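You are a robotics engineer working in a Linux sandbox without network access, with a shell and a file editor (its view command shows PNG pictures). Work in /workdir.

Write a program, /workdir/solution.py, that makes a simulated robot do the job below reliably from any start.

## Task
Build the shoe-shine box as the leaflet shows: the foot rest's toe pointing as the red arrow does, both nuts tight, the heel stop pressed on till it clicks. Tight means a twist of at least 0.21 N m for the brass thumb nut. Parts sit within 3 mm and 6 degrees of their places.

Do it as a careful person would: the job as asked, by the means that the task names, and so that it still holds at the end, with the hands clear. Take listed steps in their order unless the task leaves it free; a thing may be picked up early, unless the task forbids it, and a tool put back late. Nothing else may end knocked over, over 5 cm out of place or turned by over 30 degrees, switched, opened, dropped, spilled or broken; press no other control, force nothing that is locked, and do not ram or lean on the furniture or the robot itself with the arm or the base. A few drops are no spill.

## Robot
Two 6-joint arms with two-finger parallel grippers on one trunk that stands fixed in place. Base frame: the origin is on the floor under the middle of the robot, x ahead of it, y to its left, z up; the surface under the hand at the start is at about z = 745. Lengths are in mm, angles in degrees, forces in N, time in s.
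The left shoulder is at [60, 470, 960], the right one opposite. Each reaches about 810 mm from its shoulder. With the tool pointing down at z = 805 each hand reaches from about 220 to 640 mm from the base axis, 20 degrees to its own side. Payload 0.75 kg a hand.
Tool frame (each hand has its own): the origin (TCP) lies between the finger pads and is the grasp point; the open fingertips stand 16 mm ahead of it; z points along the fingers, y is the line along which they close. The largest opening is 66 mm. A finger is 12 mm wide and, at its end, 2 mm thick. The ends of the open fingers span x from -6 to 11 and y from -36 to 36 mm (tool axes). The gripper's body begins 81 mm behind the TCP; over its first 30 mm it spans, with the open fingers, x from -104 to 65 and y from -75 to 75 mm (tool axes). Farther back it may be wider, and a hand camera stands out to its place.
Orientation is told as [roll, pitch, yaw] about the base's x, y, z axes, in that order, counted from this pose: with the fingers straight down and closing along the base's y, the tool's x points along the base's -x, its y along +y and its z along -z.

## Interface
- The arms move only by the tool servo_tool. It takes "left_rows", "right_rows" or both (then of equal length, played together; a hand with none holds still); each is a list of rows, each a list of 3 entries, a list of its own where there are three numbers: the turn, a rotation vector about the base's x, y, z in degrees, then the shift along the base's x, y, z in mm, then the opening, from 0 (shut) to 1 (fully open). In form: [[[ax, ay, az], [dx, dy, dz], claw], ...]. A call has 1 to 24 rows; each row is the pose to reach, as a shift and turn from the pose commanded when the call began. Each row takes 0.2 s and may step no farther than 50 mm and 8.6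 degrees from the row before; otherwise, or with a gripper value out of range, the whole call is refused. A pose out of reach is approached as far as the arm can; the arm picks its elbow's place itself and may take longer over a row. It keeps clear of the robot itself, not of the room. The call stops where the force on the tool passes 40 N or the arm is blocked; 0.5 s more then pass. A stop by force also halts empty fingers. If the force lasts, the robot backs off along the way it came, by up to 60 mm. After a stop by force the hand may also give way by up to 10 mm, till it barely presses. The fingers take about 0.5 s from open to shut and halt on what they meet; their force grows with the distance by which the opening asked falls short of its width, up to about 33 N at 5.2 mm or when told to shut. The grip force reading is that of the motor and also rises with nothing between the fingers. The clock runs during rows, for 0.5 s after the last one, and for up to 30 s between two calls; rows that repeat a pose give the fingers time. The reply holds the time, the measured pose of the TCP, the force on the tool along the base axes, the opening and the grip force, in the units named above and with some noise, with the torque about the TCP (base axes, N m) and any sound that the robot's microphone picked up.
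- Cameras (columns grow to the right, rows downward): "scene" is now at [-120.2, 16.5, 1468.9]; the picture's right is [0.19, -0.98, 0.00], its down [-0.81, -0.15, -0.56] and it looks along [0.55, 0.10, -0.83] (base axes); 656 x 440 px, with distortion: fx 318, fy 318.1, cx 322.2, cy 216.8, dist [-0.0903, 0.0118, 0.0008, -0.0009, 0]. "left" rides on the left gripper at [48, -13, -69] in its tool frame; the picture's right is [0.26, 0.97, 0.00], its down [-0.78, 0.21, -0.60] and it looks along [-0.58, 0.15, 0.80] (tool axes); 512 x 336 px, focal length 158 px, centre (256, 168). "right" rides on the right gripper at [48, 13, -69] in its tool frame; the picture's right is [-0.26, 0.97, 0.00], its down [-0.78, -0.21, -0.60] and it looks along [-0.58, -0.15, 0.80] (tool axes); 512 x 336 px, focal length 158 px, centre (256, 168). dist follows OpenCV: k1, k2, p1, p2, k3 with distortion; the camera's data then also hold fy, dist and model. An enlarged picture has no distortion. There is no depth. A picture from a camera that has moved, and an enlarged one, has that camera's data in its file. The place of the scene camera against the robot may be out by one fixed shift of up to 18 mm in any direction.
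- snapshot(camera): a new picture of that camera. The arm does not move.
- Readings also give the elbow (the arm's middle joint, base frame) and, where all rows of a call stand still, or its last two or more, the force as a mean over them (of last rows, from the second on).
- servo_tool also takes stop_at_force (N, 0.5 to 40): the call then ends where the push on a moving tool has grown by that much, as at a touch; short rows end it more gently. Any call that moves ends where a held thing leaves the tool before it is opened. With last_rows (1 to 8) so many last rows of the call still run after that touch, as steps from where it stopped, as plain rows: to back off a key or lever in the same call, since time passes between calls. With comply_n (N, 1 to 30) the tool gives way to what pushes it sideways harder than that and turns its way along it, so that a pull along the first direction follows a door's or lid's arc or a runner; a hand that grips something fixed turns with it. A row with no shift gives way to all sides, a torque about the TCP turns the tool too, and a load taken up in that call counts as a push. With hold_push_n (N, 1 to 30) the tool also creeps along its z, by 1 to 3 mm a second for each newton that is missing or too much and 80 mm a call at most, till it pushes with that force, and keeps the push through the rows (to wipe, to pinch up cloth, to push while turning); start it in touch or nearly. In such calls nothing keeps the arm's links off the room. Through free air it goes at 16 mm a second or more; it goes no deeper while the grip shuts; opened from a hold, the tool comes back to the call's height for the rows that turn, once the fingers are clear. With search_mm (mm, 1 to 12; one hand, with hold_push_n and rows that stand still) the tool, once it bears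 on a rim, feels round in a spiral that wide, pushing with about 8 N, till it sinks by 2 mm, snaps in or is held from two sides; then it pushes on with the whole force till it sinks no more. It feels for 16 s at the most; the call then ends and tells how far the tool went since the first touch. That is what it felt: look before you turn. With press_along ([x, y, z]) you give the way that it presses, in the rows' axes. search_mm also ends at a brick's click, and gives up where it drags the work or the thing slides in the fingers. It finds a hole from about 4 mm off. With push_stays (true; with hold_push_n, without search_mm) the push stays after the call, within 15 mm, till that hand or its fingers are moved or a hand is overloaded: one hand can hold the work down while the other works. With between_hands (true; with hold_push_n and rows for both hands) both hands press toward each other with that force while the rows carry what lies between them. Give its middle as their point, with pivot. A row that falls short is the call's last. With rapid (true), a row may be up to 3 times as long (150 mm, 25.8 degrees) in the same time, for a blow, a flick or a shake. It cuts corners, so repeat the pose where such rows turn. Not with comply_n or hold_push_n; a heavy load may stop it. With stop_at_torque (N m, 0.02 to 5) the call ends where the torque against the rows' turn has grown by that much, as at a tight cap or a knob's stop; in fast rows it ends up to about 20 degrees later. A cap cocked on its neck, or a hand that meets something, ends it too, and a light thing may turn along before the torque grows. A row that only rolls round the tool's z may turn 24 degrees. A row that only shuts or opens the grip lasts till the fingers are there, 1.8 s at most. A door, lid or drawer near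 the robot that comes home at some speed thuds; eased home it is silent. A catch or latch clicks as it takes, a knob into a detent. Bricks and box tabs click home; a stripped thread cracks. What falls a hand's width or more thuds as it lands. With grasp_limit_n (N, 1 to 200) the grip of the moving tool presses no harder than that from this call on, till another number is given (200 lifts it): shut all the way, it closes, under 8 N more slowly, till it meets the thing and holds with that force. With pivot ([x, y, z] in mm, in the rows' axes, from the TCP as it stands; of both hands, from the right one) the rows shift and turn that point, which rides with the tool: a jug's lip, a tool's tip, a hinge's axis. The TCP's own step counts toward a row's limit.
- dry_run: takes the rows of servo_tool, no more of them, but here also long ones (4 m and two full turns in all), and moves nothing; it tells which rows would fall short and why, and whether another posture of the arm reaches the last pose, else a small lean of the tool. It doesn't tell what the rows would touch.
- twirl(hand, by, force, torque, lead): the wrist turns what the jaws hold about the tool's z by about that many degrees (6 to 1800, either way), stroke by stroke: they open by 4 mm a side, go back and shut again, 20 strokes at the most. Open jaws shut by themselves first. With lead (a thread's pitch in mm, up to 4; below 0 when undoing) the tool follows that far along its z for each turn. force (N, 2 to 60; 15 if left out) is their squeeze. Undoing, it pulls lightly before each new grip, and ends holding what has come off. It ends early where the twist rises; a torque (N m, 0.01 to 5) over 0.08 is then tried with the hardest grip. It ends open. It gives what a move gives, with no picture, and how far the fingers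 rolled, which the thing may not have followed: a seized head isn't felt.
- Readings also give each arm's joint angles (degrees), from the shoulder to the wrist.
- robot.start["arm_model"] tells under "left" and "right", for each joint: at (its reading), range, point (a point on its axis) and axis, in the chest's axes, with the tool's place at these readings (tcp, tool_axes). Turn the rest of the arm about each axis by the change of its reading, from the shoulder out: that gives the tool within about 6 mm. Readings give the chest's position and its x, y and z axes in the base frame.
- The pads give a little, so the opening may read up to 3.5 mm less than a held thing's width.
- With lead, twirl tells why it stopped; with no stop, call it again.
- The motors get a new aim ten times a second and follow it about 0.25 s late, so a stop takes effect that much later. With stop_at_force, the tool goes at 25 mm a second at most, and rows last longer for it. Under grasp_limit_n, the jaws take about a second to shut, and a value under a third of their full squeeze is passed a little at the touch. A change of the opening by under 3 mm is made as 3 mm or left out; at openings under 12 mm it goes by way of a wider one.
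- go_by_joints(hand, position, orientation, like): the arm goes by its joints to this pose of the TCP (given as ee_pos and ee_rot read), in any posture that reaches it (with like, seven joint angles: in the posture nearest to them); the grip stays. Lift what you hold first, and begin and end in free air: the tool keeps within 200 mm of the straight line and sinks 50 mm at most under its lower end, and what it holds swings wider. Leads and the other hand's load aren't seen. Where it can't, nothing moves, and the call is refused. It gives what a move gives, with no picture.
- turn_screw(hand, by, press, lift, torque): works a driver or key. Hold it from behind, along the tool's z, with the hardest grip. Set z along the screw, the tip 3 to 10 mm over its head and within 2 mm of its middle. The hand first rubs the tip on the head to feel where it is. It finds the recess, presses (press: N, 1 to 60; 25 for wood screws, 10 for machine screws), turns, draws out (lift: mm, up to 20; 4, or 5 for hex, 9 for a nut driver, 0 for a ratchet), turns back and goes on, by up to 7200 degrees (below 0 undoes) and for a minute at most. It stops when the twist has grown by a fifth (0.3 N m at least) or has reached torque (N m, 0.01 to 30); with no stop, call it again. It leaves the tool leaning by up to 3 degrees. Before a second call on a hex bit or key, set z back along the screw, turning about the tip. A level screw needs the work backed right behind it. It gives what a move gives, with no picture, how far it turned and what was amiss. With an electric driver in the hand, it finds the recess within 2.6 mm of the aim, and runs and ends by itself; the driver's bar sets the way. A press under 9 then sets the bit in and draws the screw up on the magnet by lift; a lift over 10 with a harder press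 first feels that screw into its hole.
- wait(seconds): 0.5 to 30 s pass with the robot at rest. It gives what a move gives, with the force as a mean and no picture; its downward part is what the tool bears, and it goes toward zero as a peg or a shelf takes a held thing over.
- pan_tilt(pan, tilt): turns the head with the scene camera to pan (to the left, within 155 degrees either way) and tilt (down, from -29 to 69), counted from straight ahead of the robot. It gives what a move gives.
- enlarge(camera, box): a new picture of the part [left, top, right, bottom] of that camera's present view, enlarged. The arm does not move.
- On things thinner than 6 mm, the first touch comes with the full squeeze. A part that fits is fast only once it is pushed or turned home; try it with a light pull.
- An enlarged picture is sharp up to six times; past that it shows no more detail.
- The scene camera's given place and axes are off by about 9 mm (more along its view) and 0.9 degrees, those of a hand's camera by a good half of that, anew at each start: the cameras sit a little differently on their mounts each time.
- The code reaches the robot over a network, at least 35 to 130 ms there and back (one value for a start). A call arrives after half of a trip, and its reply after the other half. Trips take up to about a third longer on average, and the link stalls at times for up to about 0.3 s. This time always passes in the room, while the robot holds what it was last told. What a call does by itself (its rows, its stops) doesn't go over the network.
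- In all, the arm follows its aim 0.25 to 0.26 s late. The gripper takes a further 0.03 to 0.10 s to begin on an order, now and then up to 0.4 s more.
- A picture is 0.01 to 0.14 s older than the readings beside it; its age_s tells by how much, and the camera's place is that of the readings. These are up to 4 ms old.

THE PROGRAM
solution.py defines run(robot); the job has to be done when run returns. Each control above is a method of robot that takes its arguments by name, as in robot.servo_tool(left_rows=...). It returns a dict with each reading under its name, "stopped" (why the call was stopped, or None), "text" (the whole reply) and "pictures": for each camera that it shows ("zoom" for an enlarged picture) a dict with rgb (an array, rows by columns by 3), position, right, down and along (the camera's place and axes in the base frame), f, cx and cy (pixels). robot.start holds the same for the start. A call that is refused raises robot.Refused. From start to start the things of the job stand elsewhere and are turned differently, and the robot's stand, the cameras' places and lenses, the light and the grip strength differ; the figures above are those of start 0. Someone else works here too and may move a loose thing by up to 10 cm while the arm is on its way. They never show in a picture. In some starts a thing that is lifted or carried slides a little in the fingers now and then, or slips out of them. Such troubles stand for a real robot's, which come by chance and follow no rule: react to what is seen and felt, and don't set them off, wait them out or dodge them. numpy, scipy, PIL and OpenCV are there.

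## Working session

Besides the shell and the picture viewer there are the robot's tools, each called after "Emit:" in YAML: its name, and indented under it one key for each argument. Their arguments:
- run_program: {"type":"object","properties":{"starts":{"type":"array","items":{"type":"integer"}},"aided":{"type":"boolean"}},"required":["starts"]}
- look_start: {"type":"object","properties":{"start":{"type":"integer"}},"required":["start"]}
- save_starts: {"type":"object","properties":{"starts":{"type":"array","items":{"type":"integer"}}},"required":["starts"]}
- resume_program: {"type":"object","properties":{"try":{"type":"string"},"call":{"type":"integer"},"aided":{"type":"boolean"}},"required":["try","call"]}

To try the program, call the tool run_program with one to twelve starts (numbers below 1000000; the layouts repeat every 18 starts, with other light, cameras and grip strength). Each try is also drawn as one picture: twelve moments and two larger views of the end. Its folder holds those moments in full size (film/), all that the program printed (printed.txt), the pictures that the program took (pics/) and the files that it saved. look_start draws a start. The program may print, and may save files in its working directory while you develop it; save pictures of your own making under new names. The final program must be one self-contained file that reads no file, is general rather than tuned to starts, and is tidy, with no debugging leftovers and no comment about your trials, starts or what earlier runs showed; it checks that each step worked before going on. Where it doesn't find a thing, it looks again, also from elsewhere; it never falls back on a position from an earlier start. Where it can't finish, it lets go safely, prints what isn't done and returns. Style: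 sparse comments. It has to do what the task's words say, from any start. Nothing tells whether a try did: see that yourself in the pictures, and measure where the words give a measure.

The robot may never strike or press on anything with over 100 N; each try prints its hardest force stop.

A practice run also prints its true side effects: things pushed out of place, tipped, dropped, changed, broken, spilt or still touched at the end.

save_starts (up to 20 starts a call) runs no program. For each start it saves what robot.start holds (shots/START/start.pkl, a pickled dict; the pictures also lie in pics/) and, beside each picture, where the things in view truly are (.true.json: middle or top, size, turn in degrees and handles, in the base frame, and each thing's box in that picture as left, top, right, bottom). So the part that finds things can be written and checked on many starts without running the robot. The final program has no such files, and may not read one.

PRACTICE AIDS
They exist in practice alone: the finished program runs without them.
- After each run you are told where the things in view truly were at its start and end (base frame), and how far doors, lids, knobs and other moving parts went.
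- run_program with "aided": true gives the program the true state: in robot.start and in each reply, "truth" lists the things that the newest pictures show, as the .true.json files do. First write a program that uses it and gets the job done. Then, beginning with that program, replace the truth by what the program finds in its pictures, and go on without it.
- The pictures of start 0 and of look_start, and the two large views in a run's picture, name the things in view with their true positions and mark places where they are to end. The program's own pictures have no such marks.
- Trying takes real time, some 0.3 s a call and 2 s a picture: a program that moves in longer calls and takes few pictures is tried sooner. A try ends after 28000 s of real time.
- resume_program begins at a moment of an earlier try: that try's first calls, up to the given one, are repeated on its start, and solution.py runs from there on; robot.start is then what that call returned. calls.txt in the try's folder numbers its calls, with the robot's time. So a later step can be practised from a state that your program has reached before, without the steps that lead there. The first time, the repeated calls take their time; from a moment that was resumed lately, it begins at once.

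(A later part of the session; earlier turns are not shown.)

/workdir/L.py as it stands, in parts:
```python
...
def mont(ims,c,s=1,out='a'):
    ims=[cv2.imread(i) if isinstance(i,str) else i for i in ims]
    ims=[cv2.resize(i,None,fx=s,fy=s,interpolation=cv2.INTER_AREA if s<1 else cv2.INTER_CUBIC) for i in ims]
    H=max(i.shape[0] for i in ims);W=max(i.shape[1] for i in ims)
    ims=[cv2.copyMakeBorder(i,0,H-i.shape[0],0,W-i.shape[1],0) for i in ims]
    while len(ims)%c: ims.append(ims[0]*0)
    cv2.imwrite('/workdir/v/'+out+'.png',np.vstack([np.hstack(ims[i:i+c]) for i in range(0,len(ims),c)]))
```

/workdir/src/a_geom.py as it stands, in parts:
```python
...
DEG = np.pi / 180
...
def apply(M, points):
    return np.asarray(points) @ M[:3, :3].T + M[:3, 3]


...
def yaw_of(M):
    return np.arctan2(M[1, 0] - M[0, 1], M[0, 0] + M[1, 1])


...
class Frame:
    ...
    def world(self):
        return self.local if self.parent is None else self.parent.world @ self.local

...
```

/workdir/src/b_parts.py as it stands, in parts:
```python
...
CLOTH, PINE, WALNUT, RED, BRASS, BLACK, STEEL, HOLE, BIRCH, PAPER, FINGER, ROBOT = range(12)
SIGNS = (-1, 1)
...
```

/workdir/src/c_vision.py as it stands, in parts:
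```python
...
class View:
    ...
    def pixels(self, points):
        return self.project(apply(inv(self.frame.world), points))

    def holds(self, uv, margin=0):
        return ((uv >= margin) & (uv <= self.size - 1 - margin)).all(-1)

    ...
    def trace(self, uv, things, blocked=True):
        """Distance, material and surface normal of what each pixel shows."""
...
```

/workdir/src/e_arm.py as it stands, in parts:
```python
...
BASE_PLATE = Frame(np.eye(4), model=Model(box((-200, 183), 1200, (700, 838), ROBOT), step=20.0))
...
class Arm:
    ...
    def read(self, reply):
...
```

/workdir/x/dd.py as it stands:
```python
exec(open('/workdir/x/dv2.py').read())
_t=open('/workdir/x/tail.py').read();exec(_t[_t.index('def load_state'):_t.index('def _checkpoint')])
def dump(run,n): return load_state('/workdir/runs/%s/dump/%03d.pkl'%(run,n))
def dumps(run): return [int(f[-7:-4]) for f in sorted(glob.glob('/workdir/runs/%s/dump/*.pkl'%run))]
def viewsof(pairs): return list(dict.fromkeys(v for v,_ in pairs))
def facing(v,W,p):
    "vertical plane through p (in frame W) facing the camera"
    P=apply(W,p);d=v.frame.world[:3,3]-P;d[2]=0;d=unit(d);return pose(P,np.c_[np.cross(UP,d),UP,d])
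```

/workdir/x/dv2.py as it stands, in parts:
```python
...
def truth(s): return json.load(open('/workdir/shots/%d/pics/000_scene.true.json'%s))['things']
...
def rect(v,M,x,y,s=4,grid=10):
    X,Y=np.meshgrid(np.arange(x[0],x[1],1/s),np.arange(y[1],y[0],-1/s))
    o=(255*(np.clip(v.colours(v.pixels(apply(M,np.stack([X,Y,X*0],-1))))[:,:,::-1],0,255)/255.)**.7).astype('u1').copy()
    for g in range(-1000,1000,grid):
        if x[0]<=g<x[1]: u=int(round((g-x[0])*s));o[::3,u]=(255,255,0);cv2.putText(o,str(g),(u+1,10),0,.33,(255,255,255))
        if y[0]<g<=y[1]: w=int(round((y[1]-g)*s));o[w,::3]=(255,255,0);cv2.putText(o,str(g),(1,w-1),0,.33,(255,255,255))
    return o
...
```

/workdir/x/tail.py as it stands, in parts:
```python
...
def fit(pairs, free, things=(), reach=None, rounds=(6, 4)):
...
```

View /workdir/v/a.png

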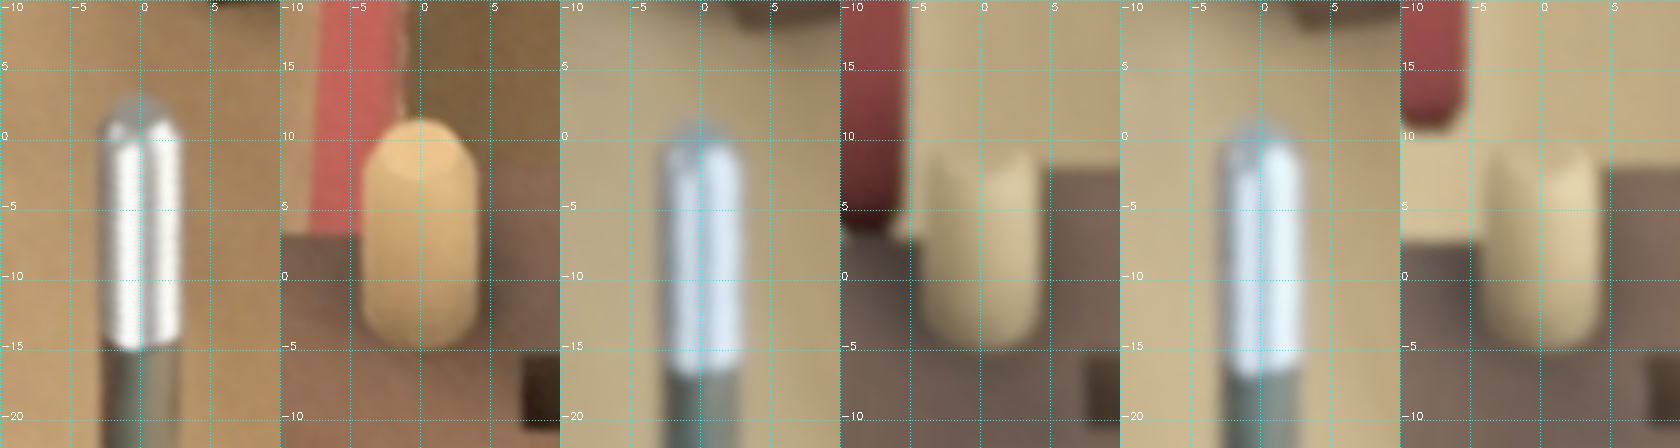

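```bash
cd /workdir; cat > t24.py <<'E'
exec(open('x/dd.py').read())
for run in('015_start0','015_start2'):
  ims=[];lab=[]
  for n in dumps(run):
    pairs,free,things,reach=dump(run,n);vs=viewsof(pairs);fl=[t for t in things if t.kind=='floor']
    if not fl or fl[0] not in free or reach not in(16,25): continue
    fl=fl[0]
    for v in vs: v.blockers.append(BASE_PLATE)
    todo=[]
    for v in vs:
        for s in SIGNS:
            P=apply(fl.world,(112*s,0,140));d=v.frame.world[:3,3]-P;key=(s,int(np.arctan2(d[1],d[0])/DEG/40),int(np.arcsin(d[2]/norm(d))/DEG/15))
            if v.holds(v.pixels(P),12) and v.f/norm(d)>1.3 and key not in lab and d[2]/norm(d)<.9 and v.trace(v.pixels(P)[None],things)[1][0]==STEEL: todo.append((v,s,d));lab.append(key)
    if todo: fit(pairs,free,things,reach)
    for v,s,d in todo:
        im=rect(v,facing(v,fl.world,(112*s,0,140)),(-7,7),(-22,10),11,5);cv2.putText(im,'%+d az%d el%d'%(s,(np.arctan2(d[1],d[0])-yaw_of(fl.world))/DEG%360,np.arcsin(d[2]/norm(d))/DEG),(5,30),0,.5,(0,255,0));ims.append(im)
  mont(ims[:11],11,1,run)
mont(['v/015_start0.png','v/015_start2.png'],1)
print([t for t in truth(0) if 'floor' in t['name']][0])
E
python3 t24.py
```

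```text
{'name': 'shine box floor', 'centre': [450.0, 6.0, 817.0], 'size': [280.0, 190.0, 143.0], 'yaw': 5.0, 'tilt': 0, 'foot_top_z': [745.0, 888.0], 'box': [324, 132, 396, 240]}
```

View /workdir/v/a.png

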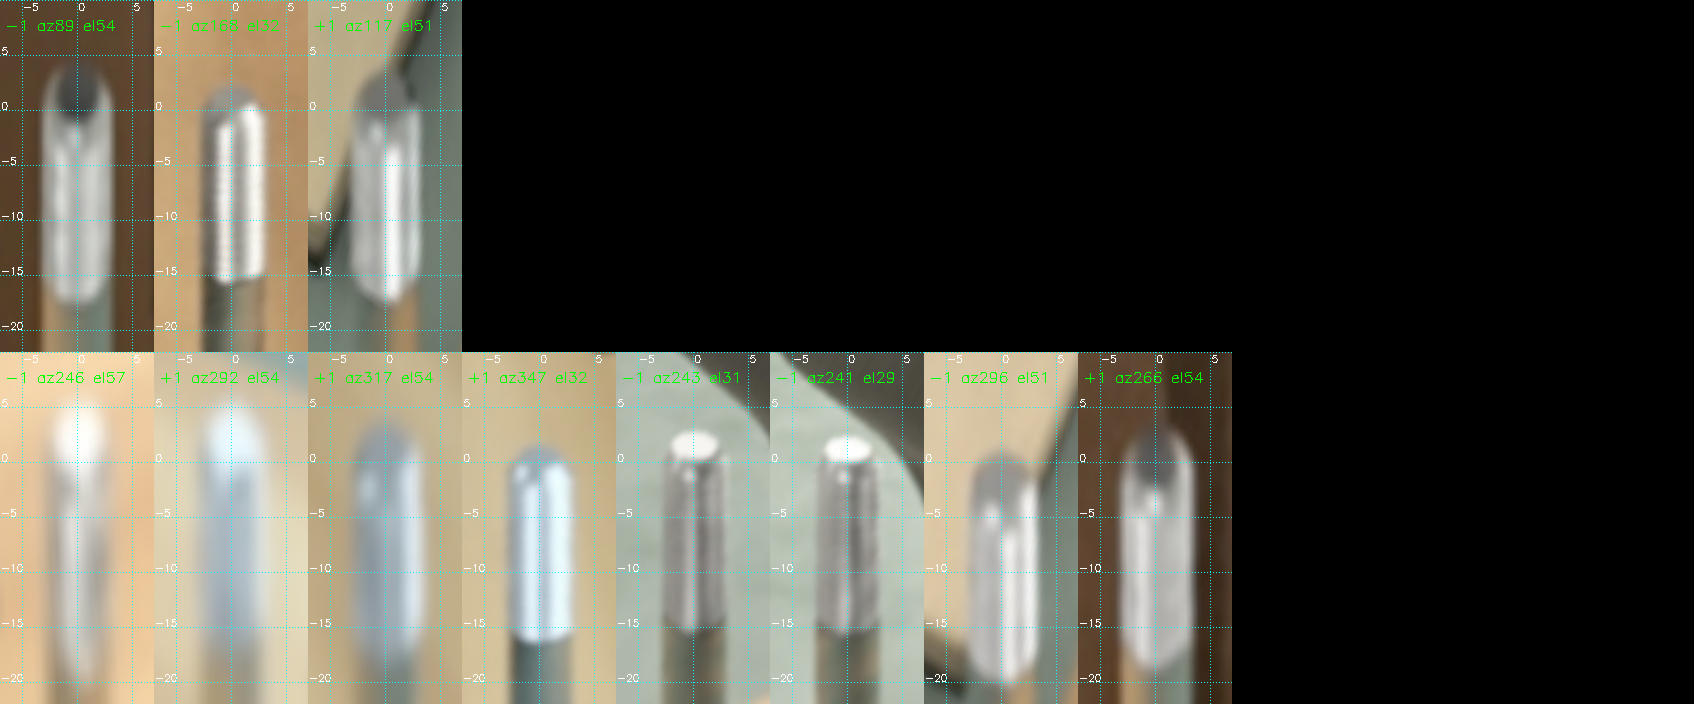

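```bash
cd /workdir; ls; wc -l src/*.py x/tail.py; cat mk.sh; cat src/a_geom.py src/b_parts.py
```

```text
L.py
m.py
mk.sh
pics
runs
shots
solution.py
src
start0
t1.py
t10.py
t11.py
t12.py
t13.py
t14.py
t15.py
t16.py
t17.py
t18.py
t19.py
t2.py
t20.py
t21.py
t22.py
t23.py
t24.py
t3.py
t4.py
t5.py
t6.py
t7.py
t8.py
t9.py
v
x
  198 src/a_geom.py
   70 src/b_parts.py
  206 src/c_vision.py
  210 src/d_find.py
  298 src/e_arm.py
  217 src/f_plan.py
  204 src/g_sight.py
  251 src/h_work.py
  130 x/tail.py
 1784 total
#!/bin/bash
# mk.sh [checkpoint [experiment file]]
cd /workdir; { cat src/*.py; if [ -n "$1" ]; then echo "RESUME='/workdir/$1'"; else echo RESUME=None; fi; cat x/tail.py; [ -n "$2" ] && cat $2; } > solution.py; python3 -c "import solution"
"""Builds the shoe-shine box. Lengths are in mm, angles in radians."""
import functools
import itertools
from collections import namedtuple

import cv2
import numpy as np
from numpy.linalg import inv, norm
from scipy.linalg import block_diag
from scipy.optimize import least_squares
from scipy.spatial import ConvexHull, cKDTree
from scipy.spatial.transform import Rotation

cv2.setNumThreads(1)
DEG = np.pi / 180
TABLE_Z = 745.0
UP = np.array([0.0, 0.0, 1.0])
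DOWN = np.diag([-1.0, 1.0, -1.0])


# ---------------------------------------------------------------- geometry

def rot_x(a):
    c, s = np.cos(a), np.sin(a)
    return np.array([[1, 0, 0], [0, c, -s], [0, s, c]])


def rot_y(a):
    c, s = np.cos(a), np.sin(a)
    return np.array([[c, 0, s], [0, 1, 0], [-s, 0, c]])


def rot_z(a):
    c, s = np.cos(a), np.sin(a)
    return np.array([[c, -s, 0], [s, c, 0], [0, 0, 1]])


def pose(p=(0, 0, 0), R=None):
    M = np.eye(4)
    M[:3, 3] = p
    if R is not None:
        M[:3, :3] = R
    return M


def flat(x, y, z=0.0, yaw=0.0):
    return pose((x, y, z), rot_z(yaw))


def raised(M, dz):
    return pose((0, 0, dz)) @ M


def apply(M, points):
    return np.asarray(points) @ M[:3, :3].T + M[:3, 3]


def rotvec(R):
    return Rotation.from_matrix(R).as_rotvec()


def rotmat(v):
    return cv2.Rodrigues(np.array(v, float))[0]


def twist(v):
    return pose(v[:3], rotmat(v[3:]))


def untwist(M):
    return np.r_[M[:3, 3], rotvec(M[:3, :3])]


def blend(A, B, s):
    return pose(A[:3, 3] + s * (B[:3, 3] - A[:3, 3]), rotmat(s * rotvec(B[:3, :3] @ A[:3, :3].T)) @ A[:3, :3])


def yaw_of(M):
    return np.arctan2(M[1, 0] - M[0, 1], M[0, 0] + M[1, 1])


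def acos(c):
    return np.arccos(min(max(c, -1.0), 1.0))


def wrap(a, period=2 * np.pi):
    return (a + period / 2) % period - period / 2


def unit(v):
    return v / (norm(v, axis=-1, keepdims=True) + 1e-12)


def spread(shift, turn):
    """Six standard deviations from mm and degrees."""
    return np.r_[np.broadcast_to(shift, 3), np.broadcast_to(turn, 3) * DEG]


class Frame:
    def __init__(self, local, parent=None, model=None, kind=None):
        self.local, self.parent, self.kind = local, parent, kind
        self.model = MODELS[kind] if kind else model

    @property
    def world(self):
        return self.local if self.parent is None else self.parent.world @ self.local

    def chain(self):
        return [self] + (self.parent.chain() if self.parent else [])

    def attach(self, parent):
        world = self.world
        self.parent, self.local = parent, world if parent is None else inv(parent.world) @ world


class Model:
    """A union of convex solids, each given as (corner points, material)."""

    def __init__(self, *solids, step=1.0):
        planes, owner, edges, self.faces = [], [], [], []
        for k, (points, _) in enumerate(solids):
            hull = ConvexHull(points)
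            _, first, face = np.unique(hull.equations.round(4) + 0.0, axis=0, return_index=True, return_inverse=True)
            face = face.ravel()
            for i, j in zip(*np.nonzero(face[:, None] < face[hull.neighbors])):
                a, b = points[np.delete(hull.simplices[i], j)]
                n = int(np.ceil(norm(b - a) / step))
                sides = hull.equations[[i, hull.neighbors[i, j]], :3].ravel()
                edges.append(np.c_[a + np.outer(np.arange(n) + 0.5, (b - a) / n), np.tile(np.r_[(b - a) / n, sides], (n, 1))])
            planes.append(hull.equations[first])
            owner += [k] * len(first)
        self.planes, self.owner = np.vstack(planes), np.array(owner)
        self.first = np.searchsorted(self.owner, np.arange(len(solids)))
        self.material = np.array([m for _, m in solids])
        self.points, self.steps, self.side_a, self.side_b = np.split(np.vstack(edges), 4, axis=1)
        self.smooth = (self.side_a * self.side_b).sum(1) > np.cos(24 * DEG)
        self.solids = [p for p, _ in solids]
        self.corners = np.vstack(self.solids)
        self.low, self.high = self.corners.min(0), self.corners.max(0)
        self.centre = (self.low + self.high) / 2
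        self.radius = norm(self.corners - self.centre, axis=1).max()
        cloud = np.vstack([self.corners, self.points])
        self.cloud = cloud[np.unique((cloud // 5).astype(int), axis=0, return_index=True)[1]]
        self.body = self.solids[0] if self.radius > 160 else self.corners[ConvexHull(self.corners).vertices]

    def cast(self, origin, rays):
        """Distance along each ray to the first hit, and the plane that is hit."""
        slope = rays @ self.planes[:, :3].T
        slope[slope == 0] = 1e-12
        t = -(self.planes[:, :3] @ origin + self.planes[:, 3]) / slope
        inward = np.where(slope < 0, t, -np.inf)
        enter = np.maximum.reduceat(inward, self.first, axis=1)
        leave = np.minimum.reduceat(np.where(slope > 0, t, np.inf), self.first, axis=1)
        enter[(enter > leave) | (enter < 0)] = np.inf
        solid = enter.argmin(1)
        return enter.min(1), np.where(self.owner == solid[:, None], inward, -np.inf).argmax(1)

    def distance(self, points):
        """A lower bound on the distance of each point; negative inside."""
        d = points @ self.planes[:, :3].T + self.planes[:, 3]
        return np.maximum.reduceat(d, self.first, axis=-1).min(-1)


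def gap(a, A, b, B, enough=30.0):
    """Distance between two models at poses A and B, where it is under `enough`."""
    M, least = inv(A) @ B, enough
    if norm(apply(M, b.centre) - a.centre) < a.radius + b.radius + enough:
        for solid, other in ((a, b), (b, a)):
            p = apply(M, other.cloud)
            p = p[((p > solid.low - enough) & (p < solid.high + enough)).all(1)]
            least = min(least, solid.distance(p).min()) if len(p) else least
            M = inv(M)
    return least


def slab(outline, z0, z1, material):
    return np.array([(x, y, z) for x, y in outline for z in (z0, z1)], float), material


def box(x, y, z, material):
    """Each of x, y, z is a (low, high) pair or a width about zero."""
    spans = [(-s / 2, s / 2) if np.isscalar(s) else s for s in (x, y, z)]
    return np.array(list(itertools.product(*spans)), float), material


def lathe(x, y, profile, material, sides=24):
    a = np.arange(sides) * 2 * np.pi / sides
    return np.vstack([np.c_[x + r * np.cos(a), y + r * np.sin(a), np.full(sides, z)] for r, z in profile]), material


def disc(x, y, diameter, z, material):
    return lathe(x, y, [(diameter / 2, z - 0.1), (diameter / 2, z + 0.02)], material)


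def rounded(length, width, radius):
    a = np.linspace(0, np.pi / 2, 6)
    return [(sx * (length / 2 - radius + radius * np.cos(t)), sy * (width / 2 - radius + radius * np.sin(t)))
            for sx in (-1, 1) for sy in (-1, 1) for t in a]


# ---------------------------------------------------------------- the kit (origin: middle of the underside)

CLOTH, PINE, WALNUT, RED, BRASS, BLACK, STEEL, HOLE, BIRCH, PAPER, FINGER, ROBOT = range(12)
SIGNS = (-1, 1)
CORNERS = ((1, 1), (-1, 1), (-1, -1), (1, -1))
SOLE = [(-94.5, 11), (-93.6, 15), (-91.5, 18.4), (-88.5, 20.4), (-84.5, 21.5), (38, 29.2), (45, 29.1), (52, 28),
        (89.5, 18.2), (94, 16.4), (97.2, 13.1), (99, 9.4), (99.5, 5.4)]


def peg(x, y, diameter, z0, z1):
    r = diameter / 2
    return lathe(x, y, [(r, z0), (r, z1 - 2.2), (r - 1, z1)], PINE)


MODELS = {
    "floor": Model(slab(rounded(280, 190, 8), 0, 18, PINE),
                   slab([(40.7, -94.9), (40.7, -77.5), (60, -86.2)], 17.9, 18.02, STEEL),
                   *[box((112 * a - 8.2, 112 * a + 8.2), (66 * b - 8.2, 66 * b + 8.2), (17.9, 18.02), HOLE) for a, b in CORNERS],
                   *[lathe(112 * a, 0, [(2.9, 18), (2.9, 143)], STEEL, 16) for a in SIGNS]),
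    "post": Model(box(15.6, 15.6, (0, 14), WALNUT), box((-14, 3.9), (-14, 3.9), (14, 98), WALNUT),
                  box((-7, 14), (-7, 14), (14, 98), WALNUT), box((11.1, 14), (-14, -7), (14, 98), WALNUT),
                  box((-14, -7), (11.1, 14), (14, 98), WALNUT), peg(0, 0, 8, 98, 110)),
    "side wall": Model(box(209, 6, (0, 37), RED), box((-104.5, -3.6), 6, (37, 55), RED), box((3.6, 104.5), 6, (37, 55), RED)),
    "end wall": Model(box(117, 6, (0, 83), RED)),
    "divider": Model(box(139.6, 6, (0, 37), PINE), box(163, 6, (37, 55), PINE)),
    "rail": Model(slab(rounded(28, 160, 3.5), 0, 14, WALNUT), disc(0, 0, 6.7, 14, HOLE),
                  *[disc(0, 66 * a, 8.5, 14, HOLE) for a in SIGNS]),
    "bridge": Model(slab(rounded(256, 40, 6.5), 0, 14, PINE), *[disc(112 * a, 0, 6.9, 14, HOLE) for a in SIGNS],
                    *[peg(45 * a, 0, 10, 14, 25) for a in SIGNS]),
    "nut": Model(lathe(0, 0, [(8.7, 0), (8.7, 6.5)], BRASS), lathe(0, 0, [(14.6, 6.5), (14.6, 15.5)], BRASS),
                 disc(0, 0, 6.3, 15.5, HOLE)),
    "pillar": Model(lathe(0, 0, [(14, 0), (14, 11), (11, 16.6)], WALNUT), lathe(0, 0, [(11, 16.6), (14, 22), (14, 34)], WALNUT),
                    peg(0, 0, 10, 34, 45)),
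    "foot rest": Model(slab(SOLE + [(x, -y) for x, y in SOLE], 0, 13, PINE), *[disc(45 * a, 0, 10.5, 13, HOLE) for a in SIGNS],
                       *[lathe(-77, 10 * a, [(2.5, 13), (2.5, 22)], STEEL, 16) for a in SIGNS],
                       *[box((x - 3, x + 3), 33.4, (12.9, 13.02), STEEL) for x in (-22.3, -10.3, 1.7, 13.7, 25.7, 61.7, 73.7)]),
    "heel stop": Model(slab(rounded(17.8, 37.6, 4.5), 0, 16.5, BLACK)),
    "rack": Model(box((-115, 178), 224, (0, 6), BIRCH), box((127, 178), 224, (6, 21), BIRCH),
                  *[box((x + 8 * a - 4.5, x + 8 * a + 4.5), 90, (6, 20), BIRCH) for x in (-94, -47, 0, 47, 94) for a in SIGNS]),
    "leaflet": Model((np.array([(x, y, z) for x, z in ((0, 0), (140, 252), (150, 0)) for y in (-211, 211)], float), PAPER)),
}
KIT = {"bridge": 1, "foot rest": 1, "rail": 2, "post": 4, "pillar": 2, "nut": 2, "heel stop": 1}
HALF_TURNS = [flat(0, 0), flat(0, 0, 0, np.pi)]
QUARTER_TURNS = [flat(0, 0, 0, k * np.pi / 2) for k in range(4)]
ROUND = ("nut", "pillar")
RESTS = {"post": [rot_y(a * DEG) for a in (0, 90, 76, 104)], "pillar": [rot_y(0), rot_y(np.pi / 2)]}
RACK_SLOTS = ((-94, "divider"), (-47, "side wall"), (0, "side wall"), (47, "end wall"), (94, "end wall"))

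# Per material: mean tone, its scatter, and how the hues go with each other and with brightness.
TONES = np.array([
    (.01, .00, 4.68, .025, .02, .30, .30, .04, .03), (.36, -.27, 4.89, .03, .045, .36, -.42, -.10, .16),
    (.42, -.17, 3.95, .04, .06, .65, -.77, -.11, .16), (1.06, -.05, 3.79, .10, .045, .30, 1.03, -.08, .12),
    (.24, -.61, 4.81, .05, .21, .51, -.29, -.11, .45), (.12, .08, 3.71, .025, .025, .39, .07, .03, .04),
    (.25, -.12, 4.80, .08, .14, .45, -.50, .00, .00), (.44, -.39, 3.60, .15, .25, .60, -.50, .00, .00),
    (.29, -.19, 4.50, .025, .035, .38, -.34, -.07, .05), (.15, .03, 5.10, .022, .03, .25, .00, .00, .00),
    (.13, .05, 3.83, .03, .03, .49, .00, .02, .02), (.13, .05, 3.83, .03, .03, .49, .00, .02, .02)])
TONE_MEAN = TONES[:, :3]
TONE_ROOT = np.array([np.array([[1, -a, a * c - b], [0, 1, -c], [0, 0, 1]]) / t[3:6, None] for t in TONES for a, b, c in [t[6:]]])

FINGER_TIP = [(-1.45, 0, 16), (8.75, 0, 16), (-1.45, 1, 16), (8.75, 1, 16),
              (-17.25, 4.2, -30), (17.15, 5.1, -30), (-15.25, 21.8, -30), (17.15, 23.8, -30)]
FINGER_BASE = [(x, y, z) for x, z in ((-17, -28), (17.5, -28), (-29, -58), (26, -42), (26, -58)) for y in (5, 27)]


def fingers(width, material):
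    solids = [(FINGER_TIP, material), (FINGER_BASE, ROBOT)]
    return Model(*[((np.array(p) + [0, width / 2, 0]) * [1, s, 1], m) for p, m in solids for s in SIGNS],
                 step=1.0 if material == FINGER else 4.0)
```

```bash
cd /workdir; cat src/c_vision.py
```

```text
# ---------------------------------------------------------------- fitting models to pictures

class View:
    """An undistorted picture, the frame of its camera and what may hide things in it."""

    def __init__(self, picture, frame, cloth=None, blockers=()):
        self.frame, self.cloth, self.blockers = frame, cloth, list(blockers)
        self.f, self.centre = picture["f"], np.array([picture["cx"], picture["cy"]]) - 0.5
        self.rgb = cv2.GaussianBlur(picture["rgb"].astype(np.float32), (0, 0), 0.8)
        self.size = np.array(self.rgb.shape[1::-1])

    def project(self, p):
        return self.centre + self.f * p[..., :2] / np.maximum(p[..., 2:], 1.0)

    def pixels(self, points):
        return self.project(apply(inv(self.frame.world), points))

    def holds(self, uv, margin=0):
        return ((uv >= margin) & (uv <= self.size - 1 - margin)).all(-1)

    def rays(self, uv):
        return unit(np.c_[(uv - self.centre) / self.f, np.ones(len(uv))]) @ self.frame.world[:3, :3].T

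    def colours(self, uv, image=None):
        uv = uv.astype(np.float32)
        return cv2.remap(self.rgb if image is None else image, uv[..., 0], uv[..., 1], cv2.INTER_LINEAR,
                         borderMode=cv2.BORDER_REPLICATE)

    def trace(self, uv, things, blocked=True):
        """Distance, material and surface normal of what each pixel shows."""
        eye, rays = self.frame.world[:3, 3], self.rays(uv)
        depth = (eye[2] - TABLE_Z + 2) / np.maximum(-rays[:, 2], 1e-3)
        material, normal = np.full(len(uv), CLOTH), np.tile(UP, (len(uv), 1))
        for thing in itertools.chain(things, self.blockers if blocked else ()):
            M, model = thing.world, thing.model
            to_centre = apply(M, model.centre) - eye
            near = np.nonzero(to_centre @ to_centre - np.maximum(rays @ to_centre, 0) ** 2 < model.radius ** 2)[0]
            if len(near):
                t, plane = model.cast((eye - M[:3, 3]) @ M[:3, :3], rays[near] @ M[:3, :3])
                hit = t < depth[near]
                near, plane = near[hit], plane[hit]
                depth[near], material[near] = t[hit], model.material[model.owner[plane]]
                normal[near] = model.planes[plane, :3] @ M[:3, :3].T
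        return depth, material, normal


def tone(rgb):
    """Two hue coordinates and the brightness, all logarithmic."""
    c = np.log(rgb + 6.0)
    return np.stack([c[..., 0] - c[..., 1], c[..., 2] - c[..., 1], c.mean(-1)], -1)


def cloth_hue(view):
    x, y = np.meshgrid(np.arange(240, 700, 8), np.arange(-440, 560, 8))
    uv = view.pixels(np.c_[x.ravel(), y.ravel(), np.full(x.size, TABLE_Z)])
    t = tone(view.colours(uv[view.holds(uv, 3)][None]))[0]
    t = t[t[:, 2] > 4]
    return np.r_[np.median(t[t[:, 0] < np.percentile(t[:, 0], 10) + 0.08], axis=0)[:2], 0]


def likeness(view, rgb, material):
    """From 0 to 1: how well the colours suit the materials, with hues judged against the table's cloth."""
    if view.cloth is None:
        return np.ones(rgb.shape[:-1])
    d = (TONE_ROOT[material] @ (tone(rgb) - view.cloth - TONE_MEAN[material])[..., None])[..., 0]
    return 1 / (1 + ((d * d).sum(-1) / 16) ** 2)


def materials(view, rgb):
    """The probability of each material, along a new last axis."""
    t = (tone(rgb) - view.cloth).astype(np.float32)
    odds = np.full(t.shape[:-1] + (len(TONES),), 1e-9, np.float32)
    for m in (CLOTH, PINE, WALNUT, RED, BRASS, BLACK, BIRCH, PAPER):
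        d = (t - TONE_MEAN[m].astype(np.float32)) @ TONE_ROOT[m].T.astype(np.float32)
        odds[..., m] = np.linalg.det(TONE_ROOT[m]) ** 0.7 / (1 + (d * d).sum(-1) / 6) ** 4
    return odds / odds.sum(-1, keepdims=True)


class Edges:
    """Points on a thing's visible edges and how much each place along their normals looks like that edge."""

    def __init__(self, view, thing, things, reach, most=350):
        self.view, self.thing, self.reach, self.count = view, thing, reach, 0
        model, M = thing.model, inv(view.frame.world) @ thing.world
        to_eye = inv(M)[:3, 3] - model.points
        front_a, front_b = (to_eye * model.side_a).sum(1) > 0, (to_eye * model.side_b).sum(1) > 0
        i = np.nonzero(np.where(model.smooth, front_a != front_b, front_a | front_b))[0]
        p = apply(M, model.points[i])
        uv = view.project(p)
        step = view.project(p + model.steps[i] @ M[:3, :3].T) - uv
        length = norm(step, axis=1) * (view.holds(uv, 5) & (p[:, 2] > 20))
        keep = np.diff(np.cumsum(length) // max(3.0, length.sum() / (3 * most)), prepend=0) > 0
        if not keep.any():
            return
        i, p, uv, along = i[keep], p[keep], uv[keep], unit(step[keep])
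        across = along[:, ::-1] * [1, -1]
        things = [thing] + [t for t in things if t is not thing]
        depth, material, normal = view.trace(np.vstack([uv, uv - 2.5 * across, uv + 2.5 * across]), things)
        material, normal = material.reshape(3, -1)[1:], normal.reshape(3, -1, 3)[1:]
        keep = (depth[:len(uv)] > norm(p, axis=1) - 0.4) & (material != ROBOT).all(0)
        keep &= (material[0] != material[1]) | ((normal[0] * normal[1]).sum(1) < 0.8)
        keep = np.nonzero(keep)[0]
        keep = keep[::len(keep) // most + 1]
        self.count = len(keep)
        if self.count:
            self.index, self.p, self.uv, self.across = i[keep], p[keep], uv[keep], across[keep]
            self.material, self.normal = material[:, keep], normal[:, keep]
            self.search(along[keep])

    def search(self, along):
        view, offsets = self.view, np.arange(-self.reach - 3, self.reach + 4)
        grid = self.uv[:, None] + offsets[:, None] * self.across[:, None]
        rgb = sum(view.colours(grid + s * along[:, None]) for s in (-2, 0, 2)) / 3
        slope = norm(rgb[:, 2:] - rgb[:, :-2], axis=2)
        lo, mid, hi = slope[:, 1:-3], slope[:, 2:-2], slope[:, 3:-1]
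        before, after = rgb[:, :-6], rgb[:, 6:]
        contrast = norm(after - before, axis=2) / (0.06 * np.minimum(before, after).mean(2) + 7)
        score = ((mid >= lo) & (mid > hi) & view.holds(grid[:, 3:-3], 2)) * contrast ** 3 / (1 + contrast ** 3)
        score *= np.minimum(mid / (0.25 * norm(after - before, axis=2) + 1e-6), 1) ** 2
        for side, rgb in enumerate((before, after)):
            material = self.material[side][:, None]
            floor = np.where(material == CLOTH, 0.3, 0.1)
            score *= floor + (1 - floor) * likeness(view, rgb, material)
        rise = self.normal[1, :, 2] - self.normal[0, :, 2]
        lit = (self.material[0] == self.material[1]) & (abs(rise) > 0.7)
        score[lit[:, None] & ((after - before).sum(2) * rise[:, None] < 0)] *= 0.2
        best, rows = np.argsort(-score, axis=1)[:, :4], np.arange(self.count)[:, None]
        self.weight = score[rows, best]
        self.offset = best - self.reach + np.clip(0.5 * (hi - lo) / np.maximum(2 * mid - lo - hi, 1e-6), -0.5, 0.5)[rows, best]

    def jacobian(self, frames):
        view, p = self.view, self.p
        camera = view.frame.world
        pull = np.c_[self.across, -(self.across * p[:, :2]).sum(1) / p[:, 2]] * (view.f / p[:, 2:])
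        columns = []
        for frame in frames:
            sign = (frame in self.thing.chain()) - (frame in view.frame.chain())
            M = inv(frame.world) @ camera
            force = sign * pull @ M[:3, :3].T
            columns += [force, np.cross(apply(M, p), force)]
        return np.hstack(columns)

    def support(self, within=1.3):
        """Number of points that have their edge where the model puts it."""
        return (self.weight * np.exp(-0.5 * (self.offset / within) ** 2)).max(1).sum() if self.count else 0.0

    def share(self, within=1.3):
        return self.support(within) / max(self.count, 12)


def settle(J, offset, weight, info, pull, x, widths):
    """Robust least squares, narrowing in on the edge candidates."""
    for width in widths:
        w = weight * np.exp(-0.5 * ((offset - (J @ x)[:, None]) / width) ** 2)
        total = w.sum(1)
        trust = total / (total + 0.1) / max(width, 2.0) ** 2
        H = (J.T * trust) @ J + info
        x = np.linalg.solve(H, J.T @ (trust * (w * offset).sum(1) / (total + 1e-9)) + pull)
    return x, H, np.log1p(w.max(1) / 0.1).sum()


def fit(pairs, free, things=(), reach=None, rounds=(6, 4)):
    """Moves the free frames until the models lie on the pictures' edges.

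    pairs: (view, thing); free: frame -> six standard deviations or a covariance, in its own axes.
    Returns the edges of each pair and the covariance of the frames.
    """
    frames = list(free)
    prior = [frame.local for frame in frames]
    cov = block_diag(*[np.diag(s ** 2) if s.ndim == 1 else s for s in free.values()]) + 1e-12 * np.eye(6 * len(frames))
    H = info = inv(cov)
    for k, span in enumerate(((reach,) if reach else ()) + rounds):
        edges = [e for e in (Edges(view, thing, things, span) for view, thing in pairs) if e.count]
        if not edges:
            break
        J = np.vstack([e.jacobian(frames) for e in edges])
        offset, weight = np.vstack([e.offset for e in edges]), np.vstack([e.weight for e in edges])
        away = np.concatenate([untwist(inv(M) @ frame.local) for M, frame in zip(prior, frames)])
        starts, widths = [np.zeros(len(info))], [2.5, 2, 1.5, 1.2, 1.2]
        if reach and k == 0:
            trials = np.random.default_rng(0).standard_normal((1500, len(info))) @ np.linalg.cholesky(cov).T
            some = slice(None, None, len(J) // 250 + 1)
            width = max(reach / 9, 2.0)
            miss = (offset[some] - (trials @ J[some].T)[..., None]).astype(np.float32) / width
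            votes = (weight[some].astype(np.float32) / (1 + miss * miss) ** 2).max(2).sum(1)
            starts += list(trials[np.argsort(-votes)[:7]])
            widths = [width * 1.3, width, width, width * 0.7, 2.5, 2, 2, 1.5]
        results = [settle(J, offset, weight, info, -info @ away, x, widths) for x in starts]
        x, H, _ = max(results, key=lambda r: r[2] - 3 * (r[0] + away) @ info @ (r[0] + away))
        for frame, v in zip(frames, x.reshape(-1, 6)):
            frame.local = frame.local @ twist(v)
    return [Edges(view, thing, things, 4) for view, thing in pairs], inv(H)


def mosaic(tiles, f=1000.0):
    """Joins enlarged pictures from one camera pose."""
    ends = [(np.array([[0, 0], t["rgb"].shape[1::-1]]) - [t["cx"], t["cy"]]) * f / t["f"] for t in tiles]
    low, high = np.floor(np.min(ends, (0, 1))), np.max(ends, (0, 1))
    rgb = np.zeros((*(high - low).astype(int)[::-1], 3), np.uint8)
    for tile, (corner, _) in sorted(zip(tiles, ends), key=lambda pair: pair[0]["f"]):
        k = f / tile["f"]
        cv2.warpAffine(tile["rgb"], np.c_[k * np.eye(2), corner - low + (k - 1) / 2], rgb.shape[1::-1], rgb,
                       cv2.INTER_LINEAR, cv2.BORDER_TRANSPARENT)
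    return dict(tiles[0], rgb=rgb, f=f, cx=-low[0], cy=-low[1])
```

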